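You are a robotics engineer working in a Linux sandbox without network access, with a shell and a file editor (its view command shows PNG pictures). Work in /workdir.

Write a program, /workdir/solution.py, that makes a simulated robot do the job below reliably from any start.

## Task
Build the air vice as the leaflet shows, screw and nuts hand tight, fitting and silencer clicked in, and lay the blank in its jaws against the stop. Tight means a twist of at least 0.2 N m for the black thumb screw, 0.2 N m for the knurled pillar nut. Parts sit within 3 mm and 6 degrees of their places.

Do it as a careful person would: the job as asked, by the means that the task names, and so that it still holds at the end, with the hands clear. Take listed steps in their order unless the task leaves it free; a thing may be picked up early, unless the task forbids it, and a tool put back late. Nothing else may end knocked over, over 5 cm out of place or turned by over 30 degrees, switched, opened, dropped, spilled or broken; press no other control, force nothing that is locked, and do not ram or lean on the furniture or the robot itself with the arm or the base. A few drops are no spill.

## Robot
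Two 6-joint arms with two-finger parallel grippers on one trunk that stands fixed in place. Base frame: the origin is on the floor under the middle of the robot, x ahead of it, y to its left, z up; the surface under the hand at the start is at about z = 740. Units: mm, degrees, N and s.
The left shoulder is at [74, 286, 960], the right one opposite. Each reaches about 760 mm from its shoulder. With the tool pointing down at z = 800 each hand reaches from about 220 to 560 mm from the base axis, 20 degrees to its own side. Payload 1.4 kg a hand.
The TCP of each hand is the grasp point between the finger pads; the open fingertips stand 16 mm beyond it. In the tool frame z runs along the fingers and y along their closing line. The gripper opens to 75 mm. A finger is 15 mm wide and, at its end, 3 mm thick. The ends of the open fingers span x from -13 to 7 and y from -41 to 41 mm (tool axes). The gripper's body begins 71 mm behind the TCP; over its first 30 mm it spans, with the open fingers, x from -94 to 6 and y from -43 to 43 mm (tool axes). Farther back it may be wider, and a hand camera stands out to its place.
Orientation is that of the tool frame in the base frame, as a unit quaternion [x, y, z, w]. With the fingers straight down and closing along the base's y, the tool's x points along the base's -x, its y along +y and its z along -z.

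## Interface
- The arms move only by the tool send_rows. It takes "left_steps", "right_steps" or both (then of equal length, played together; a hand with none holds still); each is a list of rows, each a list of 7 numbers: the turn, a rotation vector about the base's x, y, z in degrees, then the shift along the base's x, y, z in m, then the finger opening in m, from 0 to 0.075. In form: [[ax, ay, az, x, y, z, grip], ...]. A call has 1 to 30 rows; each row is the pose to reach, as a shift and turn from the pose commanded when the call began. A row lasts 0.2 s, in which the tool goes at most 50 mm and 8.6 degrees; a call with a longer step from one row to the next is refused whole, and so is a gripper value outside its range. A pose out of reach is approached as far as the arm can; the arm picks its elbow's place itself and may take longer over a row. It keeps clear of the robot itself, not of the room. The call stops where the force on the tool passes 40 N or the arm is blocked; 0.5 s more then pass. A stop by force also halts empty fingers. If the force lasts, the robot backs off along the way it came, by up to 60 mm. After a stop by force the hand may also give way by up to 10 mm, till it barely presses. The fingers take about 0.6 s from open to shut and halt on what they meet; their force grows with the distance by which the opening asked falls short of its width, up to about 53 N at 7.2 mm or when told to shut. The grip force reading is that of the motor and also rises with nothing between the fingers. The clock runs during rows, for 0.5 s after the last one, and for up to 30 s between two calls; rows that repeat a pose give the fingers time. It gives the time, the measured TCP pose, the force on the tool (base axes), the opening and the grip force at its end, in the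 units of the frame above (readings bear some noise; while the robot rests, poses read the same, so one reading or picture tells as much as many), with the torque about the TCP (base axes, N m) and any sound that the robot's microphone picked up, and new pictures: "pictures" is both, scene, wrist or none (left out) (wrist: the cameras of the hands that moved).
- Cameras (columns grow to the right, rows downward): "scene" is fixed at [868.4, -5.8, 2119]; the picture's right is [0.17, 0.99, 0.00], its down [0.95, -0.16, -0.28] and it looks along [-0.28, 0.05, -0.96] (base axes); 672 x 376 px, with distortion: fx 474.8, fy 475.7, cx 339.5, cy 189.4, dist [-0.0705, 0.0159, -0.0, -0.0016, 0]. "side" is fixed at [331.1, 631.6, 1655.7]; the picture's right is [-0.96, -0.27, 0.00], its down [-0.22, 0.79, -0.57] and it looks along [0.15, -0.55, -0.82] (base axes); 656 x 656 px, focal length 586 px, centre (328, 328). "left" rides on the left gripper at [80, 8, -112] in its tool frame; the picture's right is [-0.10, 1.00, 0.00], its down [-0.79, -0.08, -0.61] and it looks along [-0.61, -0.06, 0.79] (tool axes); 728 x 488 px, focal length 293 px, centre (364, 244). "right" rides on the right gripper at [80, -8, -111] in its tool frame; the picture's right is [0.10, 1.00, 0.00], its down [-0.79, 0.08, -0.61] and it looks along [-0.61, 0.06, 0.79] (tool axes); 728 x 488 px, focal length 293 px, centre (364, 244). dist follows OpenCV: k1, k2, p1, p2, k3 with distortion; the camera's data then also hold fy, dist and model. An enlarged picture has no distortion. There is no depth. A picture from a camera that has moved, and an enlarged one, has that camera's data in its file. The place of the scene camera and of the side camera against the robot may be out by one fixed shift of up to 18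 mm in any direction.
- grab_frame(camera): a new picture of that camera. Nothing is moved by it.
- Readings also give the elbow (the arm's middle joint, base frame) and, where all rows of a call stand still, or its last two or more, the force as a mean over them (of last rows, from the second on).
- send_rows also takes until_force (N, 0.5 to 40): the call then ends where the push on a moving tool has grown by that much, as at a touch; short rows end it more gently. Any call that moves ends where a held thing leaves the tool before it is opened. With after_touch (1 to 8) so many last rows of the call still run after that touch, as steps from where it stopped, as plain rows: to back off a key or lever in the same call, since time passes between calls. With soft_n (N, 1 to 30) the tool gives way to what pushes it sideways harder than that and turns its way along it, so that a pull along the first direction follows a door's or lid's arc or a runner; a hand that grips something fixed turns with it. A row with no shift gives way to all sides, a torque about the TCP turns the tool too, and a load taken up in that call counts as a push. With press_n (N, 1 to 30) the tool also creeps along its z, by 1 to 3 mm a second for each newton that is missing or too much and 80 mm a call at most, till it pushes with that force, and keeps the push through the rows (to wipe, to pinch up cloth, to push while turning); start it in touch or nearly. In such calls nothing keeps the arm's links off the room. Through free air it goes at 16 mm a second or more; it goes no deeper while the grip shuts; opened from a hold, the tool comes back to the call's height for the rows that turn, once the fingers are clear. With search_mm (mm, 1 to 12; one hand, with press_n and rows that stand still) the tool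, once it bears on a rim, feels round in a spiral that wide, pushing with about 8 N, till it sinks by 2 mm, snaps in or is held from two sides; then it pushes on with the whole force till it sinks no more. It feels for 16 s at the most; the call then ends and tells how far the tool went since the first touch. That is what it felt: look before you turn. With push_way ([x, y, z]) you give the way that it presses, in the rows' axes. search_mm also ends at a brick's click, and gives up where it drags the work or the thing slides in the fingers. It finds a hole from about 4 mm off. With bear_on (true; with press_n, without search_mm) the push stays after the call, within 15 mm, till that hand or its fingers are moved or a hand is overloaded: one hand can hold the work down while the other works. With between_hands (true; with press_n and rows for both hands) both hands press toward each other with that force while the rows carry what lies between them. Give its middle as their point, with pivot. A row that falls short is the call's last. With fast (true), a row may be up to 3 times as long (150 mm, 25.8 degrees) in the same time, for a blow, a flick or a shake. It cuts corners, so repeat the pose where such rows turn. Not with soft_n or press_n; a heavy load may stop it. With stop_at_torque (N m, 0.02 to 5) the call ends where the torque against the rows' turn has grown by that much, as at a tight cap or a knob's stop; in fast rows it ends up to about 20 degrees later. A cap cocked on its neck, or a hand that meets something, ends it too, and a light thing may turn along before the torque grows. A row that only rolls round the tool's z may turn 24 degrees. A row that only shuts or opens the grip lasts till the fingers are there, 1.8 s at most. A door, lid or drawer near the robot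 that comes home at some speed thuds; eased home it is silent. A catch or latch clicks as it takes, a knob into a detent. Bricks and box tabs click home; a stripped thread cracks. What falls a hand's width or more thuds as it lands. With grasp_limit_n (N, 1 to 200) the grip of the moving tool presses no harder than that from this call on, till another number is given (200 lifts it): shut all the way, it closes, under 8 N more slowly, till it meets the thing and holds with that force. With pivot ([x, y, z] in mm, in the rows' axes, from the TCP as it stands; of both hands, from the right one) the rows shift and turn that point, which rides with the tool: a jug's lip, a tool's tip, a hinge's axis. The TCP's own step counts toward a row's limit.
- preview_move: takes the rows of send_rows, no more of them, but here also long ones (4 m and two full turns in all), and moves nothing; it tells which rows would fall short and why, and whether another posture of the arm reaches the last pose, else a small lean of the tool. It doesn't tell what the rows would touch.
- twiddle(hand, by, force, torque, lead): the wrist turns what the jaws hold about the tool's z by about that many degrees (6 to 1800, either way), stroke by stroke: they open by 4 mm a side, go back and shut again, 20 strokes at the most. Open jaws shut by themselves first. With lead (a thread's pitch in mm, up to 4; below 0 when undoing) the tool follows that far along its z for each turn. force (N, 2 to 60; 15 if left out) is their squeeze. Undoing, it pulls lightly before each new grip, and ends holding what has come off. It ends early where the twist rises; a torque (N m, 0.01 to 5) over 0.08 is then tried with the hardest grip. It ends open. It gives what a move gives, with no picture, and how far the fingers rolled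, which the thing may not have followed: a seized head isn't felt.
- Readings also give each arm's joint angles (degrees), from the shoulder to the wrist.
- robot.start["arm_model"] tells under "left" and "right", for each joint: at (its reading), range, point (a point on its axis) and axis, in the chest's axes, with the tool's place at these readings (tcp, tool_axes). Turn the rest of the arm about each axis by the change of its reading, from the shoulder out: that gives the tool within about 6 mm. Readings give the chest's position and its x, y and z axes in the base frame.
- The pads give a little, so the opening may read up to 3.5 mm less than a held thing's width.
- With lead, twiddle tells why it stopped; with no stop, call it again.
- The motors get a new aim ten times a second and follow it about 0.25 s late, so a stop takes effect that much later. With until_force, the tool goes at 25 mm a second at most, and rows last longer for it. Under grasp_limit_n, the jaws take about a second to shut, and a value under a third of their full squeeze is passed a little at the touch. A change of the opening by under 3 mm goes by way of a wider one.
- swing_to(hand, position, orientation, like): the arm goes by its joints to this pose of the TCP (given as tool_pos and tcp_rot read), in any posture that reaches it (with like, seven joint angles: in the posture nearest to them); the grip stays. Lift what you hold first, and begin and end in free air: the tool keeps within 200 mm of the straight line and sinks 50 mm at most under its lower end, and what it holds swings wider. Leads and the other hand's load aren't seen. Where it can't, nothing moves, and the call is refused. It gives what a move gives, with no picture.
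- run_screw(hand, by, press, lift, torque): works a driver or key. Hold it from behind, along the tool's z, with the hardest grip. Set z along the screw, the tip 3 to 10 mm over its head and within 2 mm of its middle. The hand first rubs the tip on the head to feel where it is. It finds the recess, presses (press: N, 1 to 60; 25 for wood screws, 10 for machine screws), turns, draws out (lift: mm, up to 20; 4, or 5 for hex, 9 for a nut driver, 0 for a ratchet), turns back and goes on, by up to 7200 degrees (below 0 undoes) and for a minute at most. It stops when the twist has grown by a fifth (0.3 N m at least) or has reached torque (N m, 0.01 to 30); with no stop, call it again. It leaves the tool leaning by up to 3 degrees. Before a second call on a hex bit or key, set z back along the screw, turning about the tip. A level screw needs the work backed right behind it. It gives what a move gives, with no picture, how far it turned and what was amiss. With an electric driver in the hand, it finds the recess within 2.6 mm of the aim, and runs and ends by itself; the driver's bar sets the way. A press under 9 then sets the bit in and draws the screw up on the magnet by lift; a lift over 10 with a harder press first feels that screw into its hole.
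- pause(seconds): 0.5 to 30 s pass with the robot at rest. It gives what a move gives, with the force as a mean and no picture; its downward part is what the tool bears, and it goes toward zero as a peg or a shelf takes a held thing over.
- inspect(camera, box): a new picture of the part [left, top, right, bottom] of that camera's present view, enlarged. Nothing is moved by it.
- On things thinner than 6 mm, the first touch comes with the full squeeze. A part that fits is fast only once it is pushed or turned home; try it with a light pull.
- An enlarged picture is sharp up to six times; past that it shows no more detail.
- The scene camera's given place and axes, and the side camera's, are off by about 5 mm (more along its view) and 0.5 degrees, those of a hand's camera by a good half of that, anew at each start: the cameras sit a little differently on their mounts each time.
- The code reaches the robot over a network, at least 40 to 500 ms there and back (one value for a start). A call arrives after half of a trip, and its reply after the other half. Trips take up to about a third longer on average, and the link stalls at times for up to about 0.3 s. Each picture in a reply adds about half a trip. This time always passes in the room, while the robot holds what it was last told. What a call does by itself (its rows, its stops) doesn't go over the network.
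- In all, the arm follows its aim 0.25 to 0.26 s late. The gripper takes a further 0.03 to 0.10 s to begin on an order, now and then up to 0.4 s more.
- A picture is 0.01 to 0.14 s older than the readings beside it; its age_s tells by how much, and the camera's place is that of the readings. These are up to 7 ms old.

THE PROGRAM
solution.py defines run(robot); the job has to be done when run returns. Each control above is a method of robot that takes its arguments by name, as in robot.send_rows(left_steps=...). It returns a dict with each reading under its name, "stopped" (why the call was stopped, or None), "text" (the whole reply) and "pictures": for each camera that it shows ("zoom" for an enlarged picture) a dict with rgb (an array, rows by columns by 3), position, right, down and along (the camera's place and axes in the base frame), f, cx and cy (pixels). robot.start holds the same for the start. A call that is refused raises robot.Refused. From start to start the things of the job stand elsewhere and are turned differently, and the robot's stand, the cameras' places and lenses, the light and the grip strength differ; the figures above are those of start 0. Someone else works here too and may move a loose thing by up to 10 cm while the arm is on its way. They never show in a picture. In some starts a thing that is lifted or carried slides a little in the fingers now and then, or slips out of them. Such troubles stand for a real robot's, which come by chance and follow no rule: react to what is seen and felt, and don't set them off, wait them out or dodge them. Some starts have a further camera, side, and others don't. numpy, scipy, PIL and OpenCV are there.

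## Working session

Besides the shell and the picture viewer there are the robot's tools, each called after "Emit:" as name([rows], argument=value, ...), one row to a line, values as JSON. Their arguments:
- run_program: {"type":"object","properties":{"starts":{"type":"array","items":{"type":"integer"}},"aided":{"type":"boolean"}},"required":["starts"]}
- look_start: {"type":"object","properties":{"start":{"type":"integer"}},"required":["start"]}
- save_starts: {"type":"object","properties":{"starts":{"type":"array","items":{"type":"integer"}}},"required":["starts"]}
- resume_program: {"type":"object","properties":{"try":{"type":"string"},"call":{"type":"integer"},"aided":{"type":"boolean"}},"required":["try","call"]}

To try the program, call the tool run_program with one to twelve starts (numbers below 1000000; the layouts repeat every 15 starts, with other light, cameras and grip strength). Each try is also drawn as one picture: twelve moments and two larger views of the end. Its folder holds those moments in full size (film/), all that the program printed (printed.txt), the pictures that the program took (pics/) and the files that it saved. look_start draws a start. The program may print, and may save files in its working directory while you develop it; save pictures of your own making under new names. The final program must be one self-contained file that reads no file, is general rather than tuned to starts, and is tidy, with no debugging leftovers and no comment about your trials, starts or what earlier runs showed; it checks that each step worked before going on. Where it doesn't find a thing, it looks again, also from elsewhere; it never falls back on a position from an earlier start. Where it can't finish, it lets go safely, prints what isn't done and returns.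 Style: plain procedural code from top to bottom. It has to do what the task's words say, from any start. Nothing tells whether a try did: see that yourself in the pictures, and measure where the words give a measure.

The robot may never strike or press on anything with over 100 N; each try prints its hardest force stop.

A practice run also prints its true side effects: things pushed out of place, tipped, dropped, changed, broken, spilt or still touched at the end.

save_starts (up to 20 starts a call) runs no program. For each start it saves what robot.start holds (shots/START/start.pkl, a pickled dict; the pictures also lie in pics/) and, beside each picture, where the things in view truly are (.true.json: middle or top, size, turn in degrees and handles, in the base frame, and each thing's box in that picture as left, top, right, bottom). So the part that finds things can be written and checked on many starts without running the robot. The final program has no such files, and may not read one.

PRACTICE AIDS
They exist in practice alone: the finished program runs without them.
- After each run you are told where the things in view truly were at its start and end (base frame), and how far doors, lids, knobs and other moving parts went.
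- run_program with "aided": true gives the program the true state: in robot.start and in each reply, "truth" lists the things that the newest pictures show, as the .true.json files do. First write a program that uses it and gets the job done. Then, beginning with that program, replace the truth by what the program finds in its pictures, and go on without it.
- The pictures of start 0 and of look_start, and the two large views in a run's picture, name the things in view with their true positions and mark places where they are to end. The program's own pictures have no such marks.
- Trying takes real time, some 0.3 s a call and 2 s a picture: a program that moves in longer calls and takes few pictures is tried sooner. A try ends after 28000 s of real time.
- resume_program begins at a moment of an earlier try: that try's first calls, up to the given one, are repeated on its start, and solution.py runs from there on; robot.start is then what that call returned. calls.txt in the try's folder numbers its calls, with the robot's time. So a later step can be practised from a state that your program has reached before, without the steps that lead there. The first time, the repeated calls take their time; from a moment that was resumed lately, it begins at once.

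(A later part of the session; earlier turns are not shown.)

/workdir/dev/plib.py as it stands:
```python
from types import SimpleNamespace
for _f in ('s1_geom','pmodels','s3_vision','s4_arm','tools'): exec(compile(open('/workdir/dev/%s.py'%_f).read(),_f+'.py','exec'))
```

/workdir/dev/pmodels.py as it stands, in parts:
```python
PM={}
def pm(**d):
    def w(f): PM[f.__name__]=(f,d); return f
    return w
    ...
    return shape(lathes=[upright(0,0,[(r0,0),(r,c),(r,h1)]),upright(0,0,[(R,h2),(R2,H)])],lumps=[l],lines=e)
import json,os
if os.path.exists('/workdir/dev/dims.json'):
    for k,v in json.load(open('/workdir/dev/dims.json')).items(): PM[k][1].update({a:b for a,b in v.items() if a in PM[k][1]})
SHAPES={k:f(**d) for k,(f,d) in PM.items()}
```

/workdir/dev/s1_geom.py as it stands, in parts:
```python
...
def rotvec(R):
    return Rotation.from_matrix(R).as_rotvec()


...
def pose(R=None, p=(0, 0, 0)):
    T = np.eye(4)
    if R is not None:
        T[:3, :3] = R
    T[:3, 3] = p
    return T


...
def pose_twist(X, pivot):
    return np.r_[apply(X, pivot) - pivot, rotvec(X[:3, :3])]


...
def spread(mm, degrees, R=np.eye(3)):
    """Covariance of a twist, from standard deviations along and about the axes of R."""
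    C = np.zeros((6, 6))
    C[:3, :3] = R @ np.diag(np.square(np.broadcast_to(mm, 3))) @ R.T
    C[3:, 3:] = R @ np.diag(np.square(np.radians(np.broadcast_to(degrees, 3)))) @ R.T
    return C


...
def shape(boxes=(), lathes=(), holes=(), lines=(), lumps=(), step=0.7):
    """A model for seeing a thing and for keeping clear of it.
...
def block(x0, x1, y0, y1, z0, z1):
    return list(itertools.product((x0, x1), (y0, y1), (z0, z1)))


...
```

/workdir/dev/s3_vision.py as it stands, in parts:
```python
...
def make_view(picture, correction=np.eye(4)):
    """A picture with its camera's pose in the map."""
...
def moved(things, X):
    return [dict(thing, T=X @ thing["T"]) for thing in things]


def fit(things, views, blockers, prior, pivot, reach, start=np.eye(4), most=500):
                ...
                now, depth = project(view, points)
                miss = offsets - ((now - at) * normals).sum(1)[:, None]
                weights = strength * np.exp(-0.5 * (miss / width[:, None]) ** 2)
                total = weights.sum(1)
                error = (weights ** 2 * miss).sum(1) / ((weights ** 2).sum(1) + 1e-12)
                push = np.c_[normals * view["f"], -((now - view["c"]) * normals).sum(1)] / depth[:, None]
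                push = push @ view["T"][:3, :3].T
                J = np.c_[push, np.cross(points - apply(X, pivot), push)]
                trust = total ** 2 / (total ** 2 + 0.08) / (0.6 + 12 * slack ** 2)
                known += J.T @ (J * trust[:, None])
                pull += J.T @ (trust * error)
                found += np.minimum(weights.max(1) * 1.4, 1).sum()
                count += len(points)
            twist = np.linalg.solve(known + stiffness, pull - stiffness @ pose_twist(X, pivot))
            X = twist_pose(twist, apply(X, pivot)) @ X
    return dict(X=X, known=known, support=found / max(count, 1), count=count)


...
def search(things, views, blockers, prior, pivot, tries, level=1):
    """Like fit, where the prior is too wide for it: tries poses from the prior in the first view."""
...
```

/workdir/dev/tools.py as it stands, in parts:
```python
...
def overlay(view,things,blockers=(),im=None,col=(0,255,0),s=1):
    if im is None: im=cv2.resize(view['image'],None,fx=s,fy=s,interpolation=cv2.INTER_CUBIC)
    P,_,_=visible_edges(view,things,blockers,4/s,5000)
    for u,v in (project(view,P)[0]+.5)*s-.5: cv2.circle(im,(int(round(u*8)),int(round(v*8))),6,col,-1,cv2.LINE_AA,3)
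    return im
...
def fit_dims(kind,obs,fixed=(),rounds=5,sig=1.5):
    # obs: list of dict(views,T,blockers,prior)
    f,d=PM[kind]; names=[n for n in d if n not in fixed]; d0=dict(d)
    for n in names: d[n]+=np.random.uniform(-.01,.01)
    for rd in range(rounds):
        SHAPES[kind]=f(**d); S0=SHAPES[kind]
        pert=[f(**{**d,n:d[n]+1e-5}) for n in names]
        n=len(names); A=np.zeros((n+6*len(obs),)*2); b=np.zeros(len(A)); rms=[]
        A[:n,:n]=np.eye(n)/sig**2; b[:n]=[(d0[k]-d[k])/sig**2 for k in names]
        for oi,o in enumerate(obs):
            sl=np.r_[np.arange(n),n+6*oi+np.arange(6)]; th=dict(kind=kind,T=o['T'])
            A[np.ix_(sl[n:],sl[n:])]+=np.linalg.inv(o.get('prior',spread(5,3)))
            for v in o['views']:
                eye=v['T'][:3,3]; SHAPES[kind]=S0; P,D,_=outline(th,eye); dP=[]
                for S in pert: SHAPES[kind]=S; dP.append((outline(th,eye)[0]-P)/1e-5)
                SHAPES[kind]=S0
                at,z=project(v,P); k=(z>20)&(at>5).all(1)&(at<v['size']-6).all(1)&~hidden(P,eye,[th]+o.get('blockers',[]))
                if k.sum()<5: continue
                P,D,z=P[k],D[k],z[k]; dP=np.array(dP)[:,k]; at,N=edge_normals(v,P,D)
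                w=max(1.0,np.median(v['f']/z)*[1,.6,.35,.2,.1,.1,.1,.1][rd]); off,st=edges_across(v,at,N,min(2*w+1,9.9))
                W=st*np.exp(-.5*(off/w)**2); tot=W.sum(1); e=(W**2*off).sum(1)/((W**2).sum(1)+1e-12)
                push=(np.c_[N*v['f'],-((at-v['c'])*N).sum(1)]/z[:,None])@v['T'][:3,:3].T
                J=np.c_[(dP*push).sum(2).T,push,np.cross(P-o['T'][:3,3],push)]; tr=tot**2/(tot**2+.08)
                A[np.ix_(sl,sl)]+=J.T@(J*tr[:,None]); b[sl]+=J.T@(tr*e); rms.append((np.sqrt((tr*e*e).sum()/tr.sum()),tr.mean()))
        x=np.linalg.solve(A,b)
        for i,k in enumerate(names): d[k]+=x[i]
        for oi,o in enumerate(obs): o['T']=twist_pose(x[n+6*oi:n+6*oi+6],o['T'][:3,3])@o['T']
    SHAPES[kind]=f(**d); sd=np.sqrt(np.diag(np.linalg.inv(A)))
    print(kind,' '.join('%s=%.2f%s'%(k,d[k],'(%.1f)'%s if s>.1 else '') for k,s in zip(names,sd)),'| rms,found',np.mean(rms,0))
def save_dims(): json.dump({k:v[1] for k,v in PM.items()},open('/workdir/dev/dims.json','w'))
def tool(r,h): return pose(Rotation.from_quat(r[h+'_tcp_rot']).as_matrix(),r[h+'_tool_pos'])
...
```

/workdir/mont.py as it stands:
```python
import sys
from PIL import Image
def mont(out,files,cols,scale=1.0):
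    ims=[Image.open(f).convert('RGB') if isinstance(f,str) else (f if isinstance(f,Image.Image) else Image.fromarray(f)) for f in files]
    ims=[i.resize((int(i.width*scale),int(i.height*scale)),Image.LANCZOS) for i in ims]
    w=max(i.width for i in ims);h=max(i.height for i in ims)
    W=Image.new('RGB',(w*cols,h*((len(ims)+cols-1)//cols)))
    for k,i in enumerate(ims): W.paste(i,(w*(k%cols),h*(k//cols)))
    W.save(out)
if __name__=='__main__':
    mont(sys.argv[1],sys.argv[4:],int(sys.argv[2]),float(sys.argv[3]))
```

```bash
cd /workdir/dev && python3 - <<'E'
s=open('pmodels.py').read()
s=s.replace("import json,os\n","""def finger_parts(s,y,xa,xb,zt,t0,xk,zk,tk,xs,xr,tr,x2,z2):
    def sec(x0,x1,t,z): return [(x,s*(y+d),z) for x,d in ((x0,0),(x1,0),(x1,t),(x0,t))]
    a,b,c=sec(xa,xb,t0,zt),sec(xs,xk,tk,zk),sec(-70,xr,tr,-54)
    return [a+b,b+c,sec(-64,xr,tr-5,-44)+sec(-97,xr,tr,-54)+sec(-97,xr,tr,-71)],[(a[0],a[1]),(a[1],a[2]),(a[2],b[2]),(b[2],c[2]),(a[0],b[0])]
@pm(y=37.5,xa=-7,xb=4,zt=16,t0=3,xk=5,zk=-10,tk=7.5,xs=-28.5,xr=6.5,tr=29,x2=0,z2=0)
def jaws(**k):
    a,b=finger_parts(1,**k),finger_parts(-1,**k)
    return shape(lumps=a[0]+b[0],lines=a[1]+b[1])
import json,os
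""")
s+="""
def set_fingers():
    for n,sd in (('finger',1),('thumb',-1)):
        l,e=finger_parts(sd,**{**PM['jaws'][1],'y':0}); SHAPES[n]=shape(lumps=l,lines=e)
set_fingers()
SHAPES['palm']=shape(lumps=[block(-97,7,-45,45,-88,-64)])
def hand_things(T,opening,grown=.5): return [dict(kind='palm',T=T,grown=1)]+[dict(kind=n,T=T@pose(p=(0,s*opening/2,0)),grown=grown) for n,s in (('finger',1),('thumb',-1))]
"""
open('pmodels.py','w').write(s)
E
cat > g2.py <<'E'
from plib import *
obs=[];ims=[]
for i in range(15):
    s=pickle.load(open(f'../shots/{i}/start.pkl','rb'))
    for h in ('left','right'):
        v=make_view(s['pictures'][h],inv(tool(s,h))); th=dict(kind='jaws',T=np.eye(4))
        f=search([th],[v],[],spread(3,.3),v['T'][:3,3],12,0)
        print(i,h,round(v['f']),v['T'][:3,3],round(f['support'],2),pose_twist(f['X'],np.zeros(3))*[1,1,1,57,57,57])
        obs.append(dict(views=[v],T=f['X'],prior=spread(3,.1)))
        if i<2: ims.append(overlay(v,moved([th],f['X'])))
pickle.dump(obs,open('J.pkl','wb'))
mont('../v/a.png',ims,2,1.2)
E
python3 g2.py
```

```text
0 left 293 [  80.91    8.19 -109.83] 0.25 [-2.23 -4.44 -4.21 -0.01 -0.22  0.09]
0 right 293 [  79.92   -7.72 -111.89] 0.85 [ 2.79  0.85 -3.46  0.01  2.61 -0.04]
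1 left 293 [  79.8     7.35 -109.4 ] 0.78 [ 1.54 -0.41 -1.01  0.04  1.54  0.1 ]
1 right 293 [  80.18   -8.08 -111.85] 0.8 [ 1.44 -0.54 -1.97  0.33  2.11 -0.2 ]
2 left 293 [  80.07    8.76 -109.9 ] 0.13 [ 23.46 -10.61   2.53   0.91   0.58  -0.36]
2 right 293 [  81.24   -7.73 -110.55] 0.82 [ 5.51 -2.17 -0.98 -0.34  1.59  0.2 ]
3 left 293 [  80.52    7.14 -109.81] 0.77 [ 4.4  -3.29 -3.15 -0.04  2.71  0.11]
3 right 293 [  80.22   -7.91 -112.09] 0.83 [ 2.71  0.22 -0.84  0.06  2.41 -0.01]
4 left 293 [  80.76    7.94 -110.01] 0.8 [-1.63  0.41  1.92 -0.22  2.    0.03]
4 right 293 [  80.01   -7.68 -111.87] 0.78 [ 0.57 -1.02  1.05  0.12  2.2  -0.02]
5 left 293 [  80.22    8.67 -109.44] 0.82 [ 4.86 -0.93 -2.08 -0.09  2.44 -0.06]
5 right 293 [  79.93   -7.78 -111.97] 0.79 [ 0.8   2.03 -4.39 -0.07  2.4   0.02]
6 left 293 [  79.81    8.55 -110.12] 0.3 [ 20.12  -5.58 -33.37  -1.35   0.53   0.77]
6 right 293 [  80.33   -7.51 -111.53] 0.85 [ 5.64 -1.05 -1.94  0.24  2.93 -0.07]
7 left 293 [  81.18    8.04 -109.3 ] 0.1 [37.59 25.02  5.78 -0.32  0.72 -0.76]
7 right 293 [  80.3    -7.48 -112.  ] 0.81 [-2.73  1.38 -2.28  0.04  2.39 -0.04]
8 left 293 [  80.23    6.9  -109.7 ] 0.37 [ 19.26  -8.21 -18.34  -3.53  -0.29   3.35]
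8 right 293 [  80.48   -7.94 -111.54] 0.28 [ 40.99 -47.07   4.16   0.43   0.39   1.51]
9 left 293 [  79.54    7.81 -109.72] 0.35 [-4.7  -3.08  1.69 -1.05 -0.14  0.83]
9 right 293 [  80.32   -8.26 -111.95] 0.77 [-2.32  2.56 -0.82  0.04  2.11 -0.04]
10 left 293 [  80.57    8.37 -110.23] 0.14 [ 11.35 -19.73  10.72   0.45   0.26   0.29]
10 right 293 [  80.13   -7.82 -112.15] 0.81 [ 6.5   0.35 -7.61  0.06  2.84  0.05]
11 left 293 [  79.52    8.43 -110.45] 0.84 [-2.69 -0.06  0.85  0.14  2.32 -0.17]
11 right 293 [  79.66   -7.67 -111.87] 0.82 [-2.25  3.24 -1.12  0.19  2.39 -0.17]
12 left 293 [  80.06    8.63 -109.56] 0.76 [-2.92 -0.22  1.98 -0.43  1.84  0.09]
12 right 293 [  79.58   -7.85 -111.82] 0.78 [-1.63  3.79 -3.36  0.08  2.55 -0.11]
13 left 293 [  79.55    7.77 -110.17] 0.18 [ 13.36  -6.62 -63.65  -0.35  -0.32   0.35]
13 right 293 [  80.04   -8.34 -111.68] 0.8 [ 0.32 -2.75 -0.3   0.22  2.36 -0.11]
14 left 293 [  79.81    8.21 -110.25] 0.8 [-0.61 -0.72 -2.54 -0.03  2.45 -0.16]
14 right 293 [  79.72   -8.05 -111.98] 0.81 [-2.19  0.94  1.76  0.11  2.31 -0.11]
```

View /workdir/v/a.png

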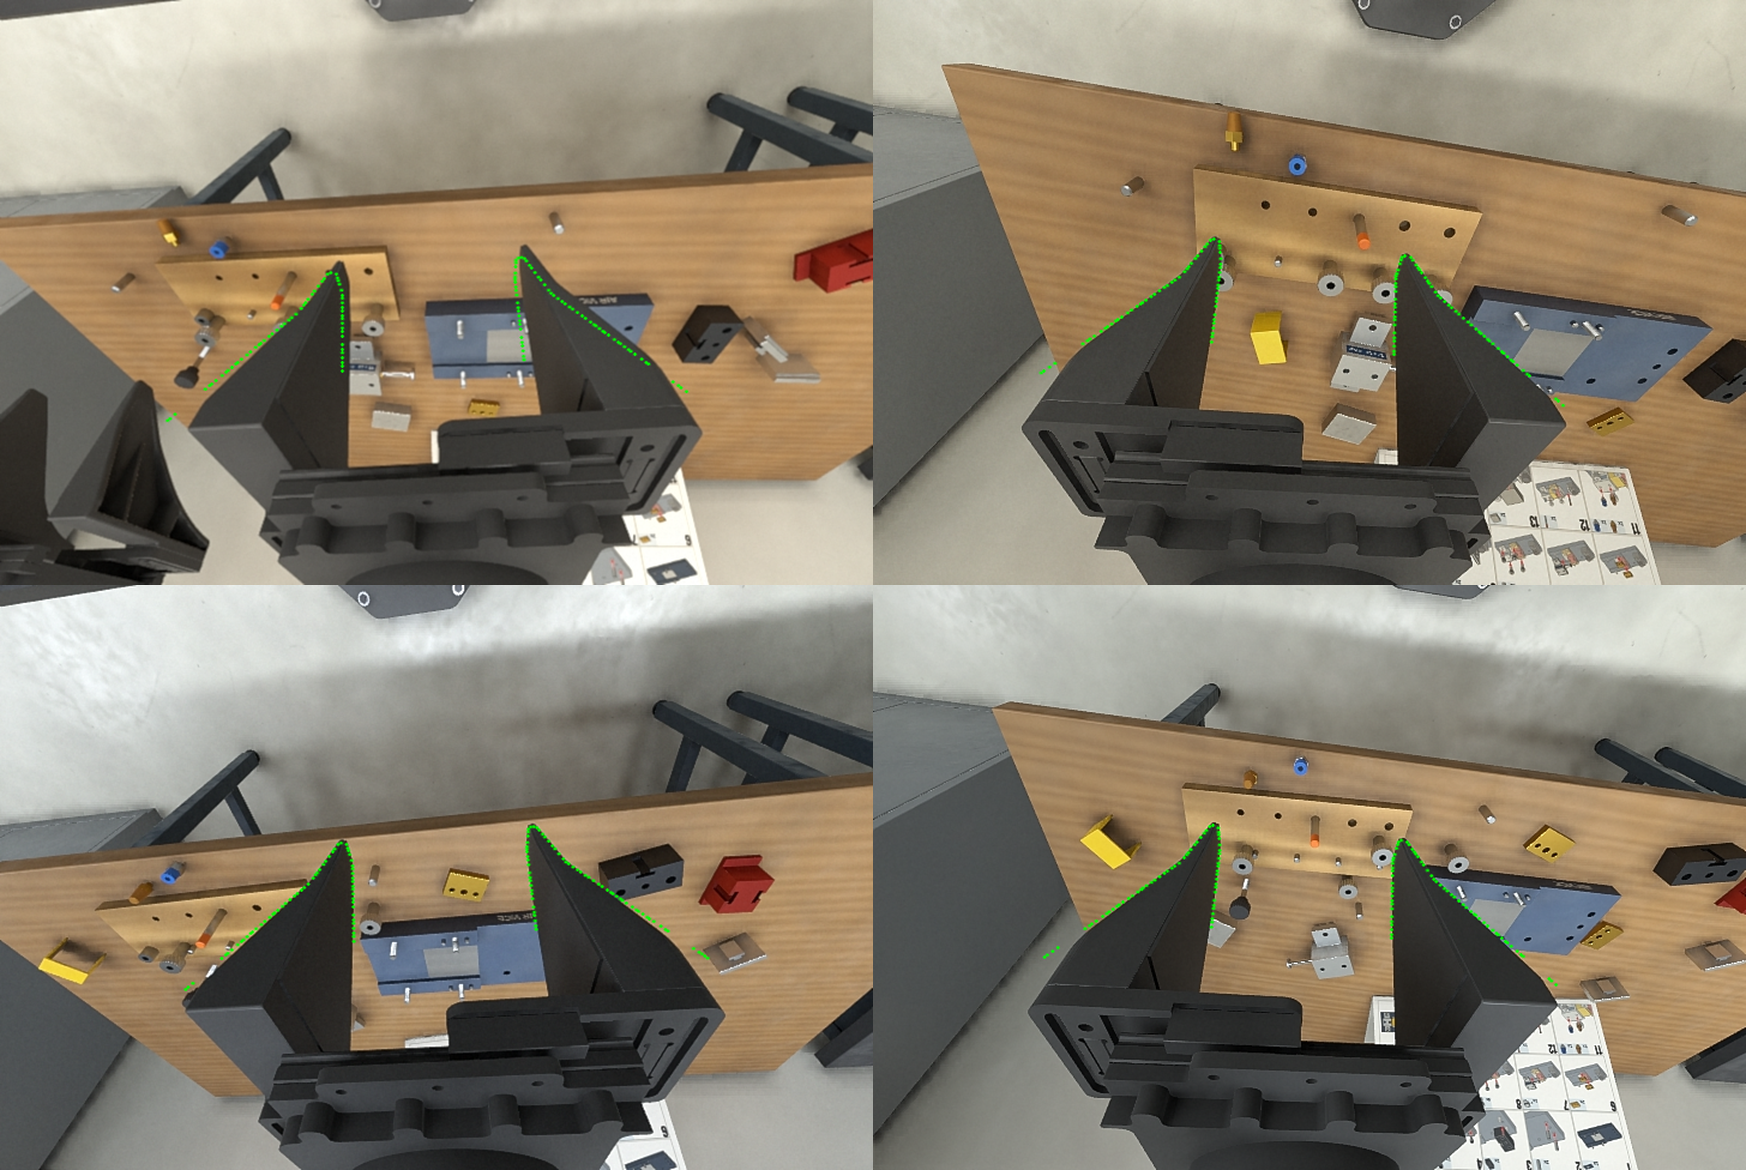

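```bash
cd /workdir/dev && python3 - <<'E'
s=open('pmodels.py').read()
s=s.replace("sec(-70,xr,tr,-54)","sec(-70,xr,tr,z2)").replace("sec(-64,xr,tr-5,-44)+sec(-97,xr,tr,-54)+sec(-97,xr,tr,-71)],[","sec(-64,0,tr-9,-44)+sec(-97,xr,tr,z2)+sec(-97,xr,tr,-71)],[(c[2],(xr,s*(y+tr),-66)),").replace("z2=0)","z2=-57)")
open('pmodels.py','w').write(s)
E
cat > g3.py <<'E'
from plib import *
obs=[o for o in pickle.load(open('J.pkl','rb')) if rotvec(o['T'][:3,:3])[1]>.02]
for o in obs: o['prior']=spread(3,.3); o['mean']=np.eye(4)
for i in range(3): fit_dims('jaws',obs,['x2','zt','y'],5,5)
P=np.array([pose_twist(o['T'],np.zeros(3))*[1,1,1,57,57,57] for o in obs]); print(P.mean(0),P.std(0))
save_dims()
mont('../v/a.png',[overlay(o['views'][0],[dict(kind='jaws',T=o['T'])],s=3)[540:1200,330:1850] for o in obs[:2]],1,1)
E
python3 - <<'E'
s=open('tools.py').read()
s=s.replace("""np.linalg.inv(o.get('prior',spread(5,3)))
""","""np.linalg.inv(o.get('prior',spread(5,3)))*(30 if 'mean' in o else 1)
            if 'mean' in o: b[sl[n:]]-=30*np.linalg.inv(o['prior'])@pose_twist(o['T']@inv(o['mean']),o['mean'][:3,3])
""")
open('tools.py','w').write(s)
E
python3 g3.py
```

```text
jaws xa=-5.99(0.2) xb=5.79(0.1) t0=2.69 xk=6.63(0.2) zk=-11.41(0.3) tk=6.97(0.1) xs=-26.99(0.3) xr=6.95(0.3) tr=27.29(0.2) z2=-61.31(0.2) | rms,found [0.28 0.81]
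jaws xa=-5.97(0.2) xb=5.80(0.1) t0=2.69 xk=6.62(0.2) zk=-11.31(0.3) tk=6.96(0.1) xs=-26.93(0.3) xr=7.00(0.3) tr=27.43(0.2) z2=-61.88(0.2) | rms,found [0.29 0.81]
jaws xa=-5.97(0.2) xb=5.80(0.1) t0=2.69 xk=6.61(0.2) zk=-11.30(0.3) tk=6.97(0.1) xs=-26.92(0.3) xr=7.05(0.3) tr=27.49(0.2) z2=-62.17(0.2) | rms,found [0.29 0.82]
[ 0.    0.14 -0.11  0.03 -0.   -0.02] [2.92 1.76 2.03 0.06 0.03 0.03]
```

```bash
cd /workdir/dev && python3 - <<'E'
s=open('s3_vision.py').read()
s=s.replace("""    return dict(X=X, known=known, support=found / max(count, 1), count=count)
""","""    twist = pose_twist(X, pivot)
    odd = max(twist @ stiffness @ twist - 16, 0)
    return dict(X=X, known=known, support=found / max(count, 1) - 0.006 * odd, count=count)
""")
open('s3_vision.py','w').write(s)
E
cat > b1.py <<'E'
from plib import *
OBS={};ims=[]
for st,c in ((2,(400,-80)),(9,(560,130))):
    D=pickle.load(open(f'../runs/011_start{st}/D.pkl','rb')); s=pickle.load(open(f'../shots/{st}/start.pkl','rb'))
    B=dict(kind='base',T=pose(rz(-90),(*c,740))); M={}; X={}
    for h in ('left','right'):
        v=make_view(s['pictures'][h],inv(tool(s,h)))
        f=search([dict(kind='jaws',T=np.eye(4))],[v],[],spread(3,.3),v['T'][:3,3],12,0); M[h]=f['X']; print(h,f['support'],pose_twist(f['X'],np.zeros(3)))
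    out=[]
    for tag,h,a,r,p in D:
        if p is None: continue
        v=make_view(p); bl=hand_things(tool(r,h)@M[h],r[h+'_opening'])
        if tag=='go': f=search([dict(B,T=X.get(h,B['T']))],[v],bl,spread(10 if h in X else 25,3),tool(r,h)[:3,3]-100*UP,36,1)
        else: f=search([dict(B,T=X[h])],[v],bl,spread(2,1),tool(r,h)[:3,3]-100*UP,6,0)
        T=f['X']@X.get(h,B['T'])
        if f['support']>.4: X[h]=T
        print('%.2f'%f['support'],end=' ')
        out.append(dict(tag=tag,h=h,a=a,r=r,views=[v],blockers=bl,T=T,support=f['support'],M=M[h])); v['cache'].clear()
        if tag=='go' and len(out)%16==1: ims.append(overlay(v,[dict(B,T=T)],bl))
    OBS[st]=out; print()
pickle.dump(OBS,open('B.pkl','wb'))
mont('../v/a.png',ims[:6],3,.9)
E
python3 b1.py
```

```text
left 0.8391674774875868 [-1.15  0.03 -1.09 -0.   -0.    0.  ]
right 0.8233627015534577 [ 4.55 -2.17  0.13  0.   -0.    0.  ]
0.77 0.75 0.90 0.90 0.84 0.85 0.83 0.81 0.83 0.82 0.88 0.88 0.82 0.81 0.91 0.89 0.84 0.83 0.92 0.91 0.86 0.88 0.86 0.86 0.89 0.88 0.85 0.85 0.90 0.90 0.84 0.84 0.87 0.87 0.88 0.88 0.87 0.86 0.85 0.86 0.85 0.84 0.85 0.86 0.86 0.84 0.84 0.86 0.86 0.86 0.85 0.88 0.87 0.88 0.87 0.86 0.87 0.87 0.88 0.86 0.87 0.87 0.87 0.88 0.87 0.87 0.86 0.88 0.87 0.87 0.88 0.88 0.88 0.88 0.88 0.88 0.88 0.88 0.88 0.88 0.88 0.87 0.87 0.88 0.75 0.75 0.83 0.85 0.79 0.79 0.83 0.84 0.86 0.86 0.95 0.95 0.85 0.82 0.98 0.97 0.74 0.74 0.83 0.82 0.88 0.88 0.86 0.85 0.97 0.96 0.83 0.83 0.82 0.82 0.97 0.97 0.76 0.86 0.87 0.87 0.86 0.87 0.86 0.88 0.88 0.87 0.87 0.87 0.87 0.88 0.87 0.87 0.87 0.87 0.87 0.86 0.86 0.86 0.87 0.86 0.88 0.88 0.88 0.88 0.87 0.88 0.88 0.87 0.85 0.87 0.86 0.86 0.86 0.86 0.87 0.86 0.86 0.87 0.87 0.87 0.85 0.87 0.87 0.87 0.87 0.87 0.87 0.86 
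left -0.2778083975376319 [ 21.41 -11.1   16.7   -0.     0.02   0.  ]
right 0.8159175173334442 [-3.07  2.57  0.57 -0.   -0.    0.  ]
0.33 Traceback (most recent call last):
  File "/workdir/dev/b1.py", line 14, in <module>
    else: f=search([dict(B,T=X[h])],[v],bl,spread(2,1),tool(r,h)[:3,3]-100*UP,6,0)
                             ~^^^
KeyError: 'left'
```

View /workdir/v/a.png

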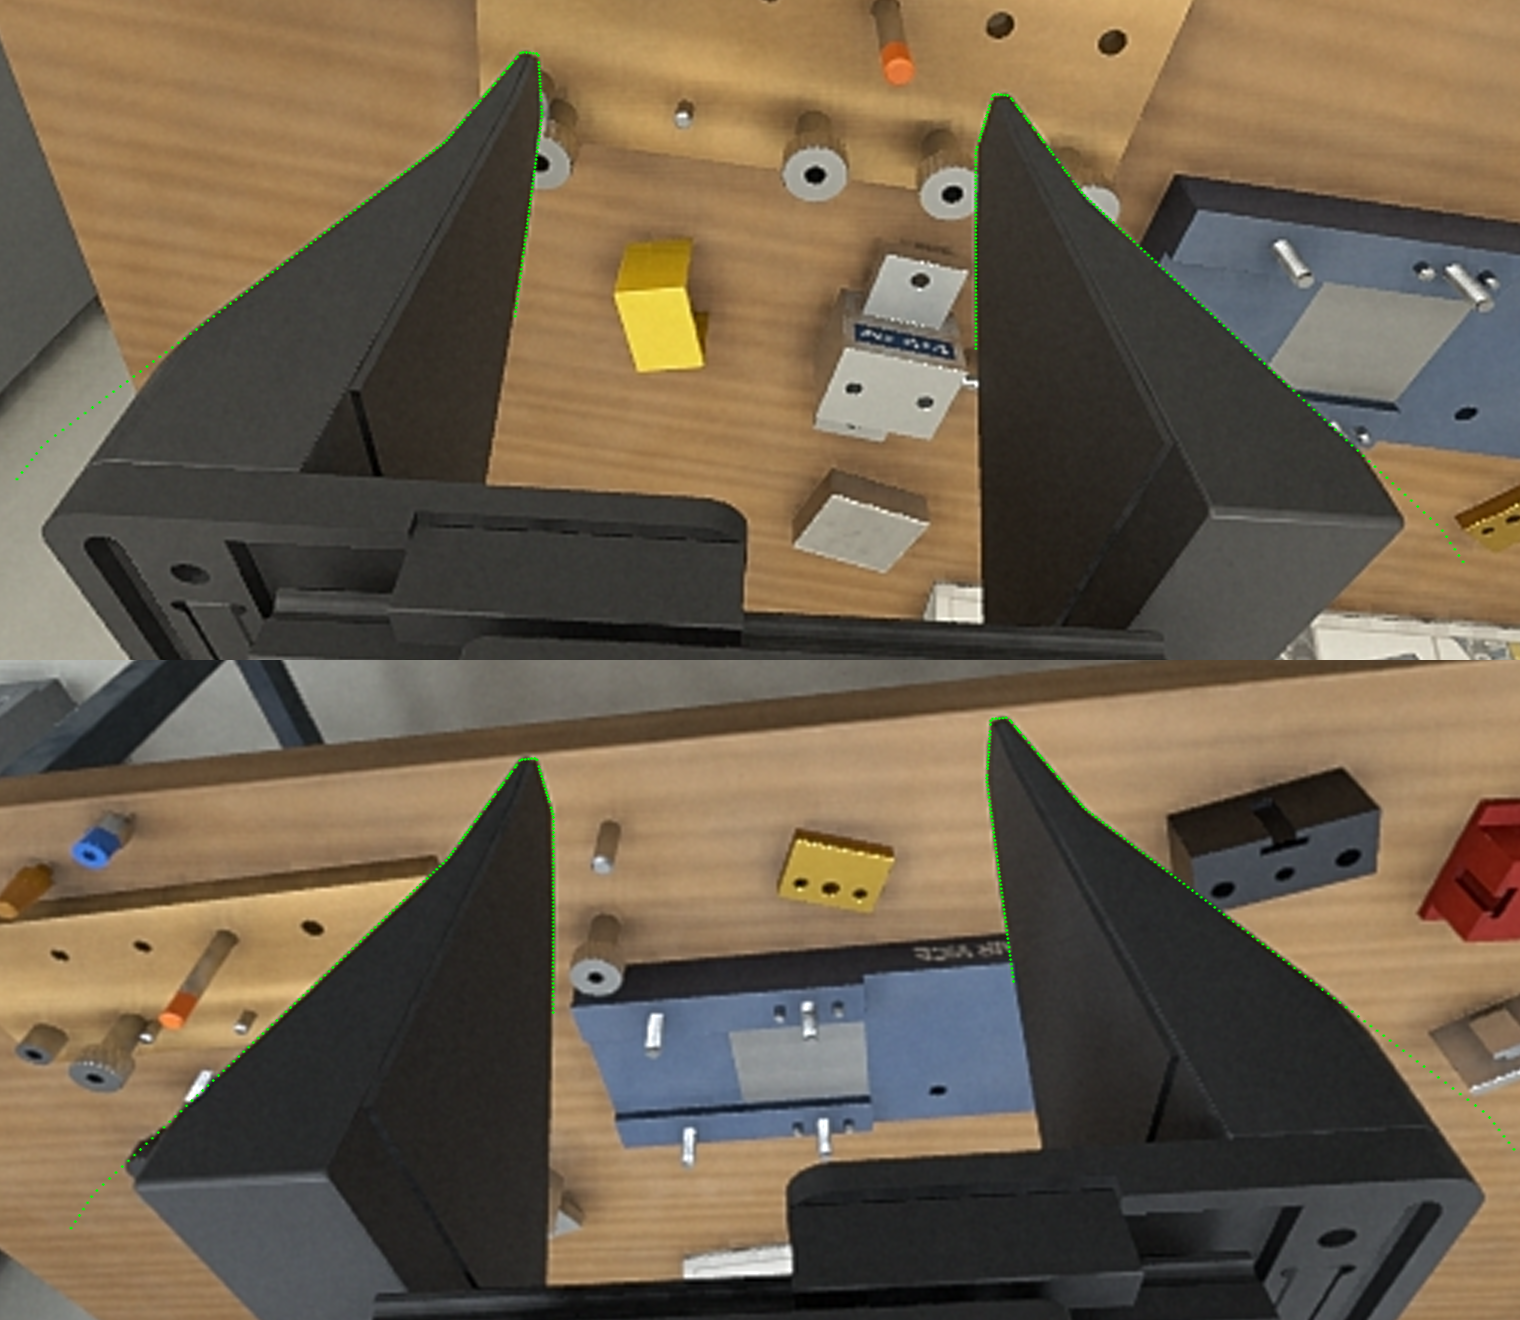

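```bash
cd /workdir/dev && python3 - <<'E'
s=open('s3_vision.py').read()
s=s.replace("trust = total ** 2 / (total ** 2 + 0.08) / (0.6 + 12 * slack ** 2)","trust = total ** 2 / (total ** 2 + 0.08) / (0.6 * width ** 3 + 12 * slack ** 2)")
open('s3_vision.py','w').write(s)
import json
d=json.load(open('dims.json')); d['jaws'].update(z2=-50,tr=22.6); json.dump(d,open('dims.json','w'))
E
python3 g3.py; python3 g2.py | awk '{print $1,$2,$8,$9,$10,$11,$12}' | paste - - - 
```

```text
jaws xa=-5.99(0.2) xb=5.80(0.1) t0=2.68 xk=6.43(0.2) zk=-11.34(0.3) tk=7.13(0.1) xs=-26.94(0.3) xr=7.93(0.2) tr=21.94(0.2) z2=-50.97(0.2) | rms,found [0.27 0.85]
jaws xa=-5.94(0.2) xb=5.81(0.1) t0=2.67 xk=5.86(0.2) zk=-10.57(0.3) tk=7.47(0.1) xs=-26.45(0.3) xr=10.14(0.2) tr=20.49(0.1) z2=-53.64(0.2) | rms,found [0.36 0.87]
jaws xa=-5.93(0.2) xb=5.81(0.1) t0=2.67 xk=5.74(0.2) zk=-10.40(0.3) tk=7.55(0.1) xs=-26.35(0.3) xr=10.60(0.2) tr=20.21(0.1) z2=-54.23(0.2) | rms,found [0.38 0.87]
[-0.    0.15 -0.12  0.02 -0.   -0.01] [2.89 1.76 2.07 0.08 0.04 0.05]
0 left 0.93 [-1.8 -1.82 1.02 0.17	0 right 0.95 [ 1.89 1.07 -2.36	1 left ] 0.95 [ 0.67 -0.59
1 right 0.95 [ 0.66 -0.28 -0.86	2 left ] 0.95 [-1.12 -0.11 -1.19	2 right 0.96 [ 4.61 -1.83 0.03
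3 left 0.94 [ 3.52 -3.47 -1.84	3 right 0.96 [1.92 0.39 0.4 0.07	4 left 0.92 [-2.39 0.21 3.08 -0.13
4 right 0.94 [-0.2 -0.79 2.42 0.24	5 left 0.95 [ 3.95 -1.07 -0.84	5 right 0.93 [-0.05 2.22 -2.92 0.01
6 left 0.95 [-0.24 2.14 0.86 0.13	6 right 0.94 [ 4.72 -0.74 -0.6	7 left ] 0.94 [ 3.77 -1.15
7 right ] 0.97 [-3.54 1.51 -0.99	8 left ] 0.91 [-1.77 -0.75 5.11	8 right 0.9 [-0.09 -0.4 0.2 0.27
9 left 0.95 [-0.51 -1.78 0.5 -0.21	9 right 0.96 [-3.08 2.66 0.52 -0.17	10 left 0.95 [-0.42 2.66 0.41 -0.1
10 right 0.93 [ 5.49 0.54 -6.27	11 left 0.96 [-3.46 -0.16 2.08 0.2	11 right 0.97 [-3.06 3.37 0.24 0.13
12 left 0.93 [-3.71 -0.33 3.36 -0.1	12 right 0.93 [-2.43 3.89 -2.13 -0.08	13 left 0.95 [-1.61 -1.14 5.68 0.03
13 right 0.92 [-0.54 -2.63 1.2 0.25	14 left 0.93 [-1.45 -0.83 -1.23 0.07	14 right 0.97 [-2.86 1.12 2.78 0.17
```

```bash
cd /workdir/dev && python3 - <<'E'
import json
d=json.load(open('dims.json')); d['jaws'].update(z2=-50,tr=22.6,xr=7,xk=6.6,zk=-11.3,tk=7,xs=-26.9,xa=-6,xb=5.8,t0=2.7); json.dump(d,open('dims.json','w'))
s=open('pmodels.py').read()
s=s.replace("(c[2],(xr,s*(y+tr),-66)),","")
open('pmodels.py','w').write(s)
E
sed -i 's/(9,(560,130))/(9,(560,170))/' b1.py; python3 b1.py | cut -c1-400; cat > b2.py <<'E'
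from plib import *
OBS=pickle.load(open('B.pkl','rb'))
obs=[o for st in OBS for o in OBS[st] if o['tag']=='dither' and o['support']>.6]
for o in obs: o['prior']=spread(50,30)
fit_dims('base',obs,['L'],6,3); fit_dims('base',obs,['L'],5,3); save_dims()
mont('../v/a.png',[overlay(o['views'][0],[dict(kind='base',T=o['T'])],o['blockers'],s=2)[:720] for o in obs[1:50:24]],1,1)
E
python3 b2.py
```

```text
left 0.9829235540284391 [-1.18  0.07 -1.2  -0.   -0.    0.  ]
right 0.992141779243881 [ 4.51 -2.15  0.11  0.   -0.    0.  ]
0.77 0.75 0.90 0.90 0.84 0.85 0.83 0.81 0.83 0.82 0.88 0.88 0.82 0.81 0.92 0.89 0.84 0.83 0.92 0.91 0.86 0.88 0.86 0.85 0.89 0.88 0.86 0.85 0.90 0.90 0.84 0.84 0.87 0.87 0.88 0.88 0.85 0.86 0.85 0.86 0.85 0.85 0.86 0.86 0.86 0.85 0.85 0.86 0.86 0.86 0.85 0.88 0.87 0.88 0.87 0.86 0.87 0.86 0.87 0.86 0.87 0.87 0.86 0.88 0.87 0.87 0.86 0.88 0.87 0.87 0.88 0.88 0.88 0.88 0.88 0.88 0.88 0.88 0.88 0.88 
left 0.9648757535775856 [-0.54 -1.59  0.46 -0.    0.   -0.  ]
right 0.9580945561911581 [-3.15  2.56  0.62 -0.   -0.    0.  ]
0.81 0.81 0.88 0.87 0.85 0.82 0.90 0.88 0.97 0.94 0.85 0.87 0.86 0.86 0.89 0.90 0.75 0.74 0.84 0.86 0.80 0.80 0.87 0.86 0.82 0.81 0.89 0.88 0.82 0.83 0.83 0.85 0.88 0.87 0.87 0.88 0.87 0.87 0.88 0.88 0.87 0.88 0.88 0.88 0.88 0.88 0.88 0.88 0.88 0.88 0.87 0.87 0.87 0.87 0.88 0.88 0.88 0.89 0.88 0.88 0.88 0.88 0.88 0.88 0.89 0.88 0.88 0.87 0.88 0.87 0.88 0.87 0.87 0.87 0.87 0.87 0.87 0.88 0.88 0.87 
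base W=64.95 H=21.56 r0=-15.76 ri=36.58 rh=27.52 hx=-116.02 hy=26.04 hr=4.99 cr=4.15 sx=-54.64 sy=37.57 p0=-14.99 p1=58.37 pw=36.02 s1=13.19 s2=92.37 y=52.04 sr=3.69 sr2=2.77 sh=47.86 sh1=46.81 pd=15.02 pr=2.79 pr2=1.66 ph=34.69 ph1=32.48 | rms,found [0.46 0.77]
base W=64.96 H=21.49 r0=-15.71 ri=36.60 rh=27.52 hx=-116.00 hy=26.05 hr=4.99 cr=4.15 sx=-54.61 sy=37.60 p0=-14.95 p1=58.41 pw=36.42 s1=13.25 s2=92.39 y=52.01 sr=3.65 sr2=2.93 sh=48.47 sh1=47.15 pd=15.02 pr=2.80 pr2=1.66 ph=34.70 ph1=32.48 | rms,found [0.45 0.78]
```

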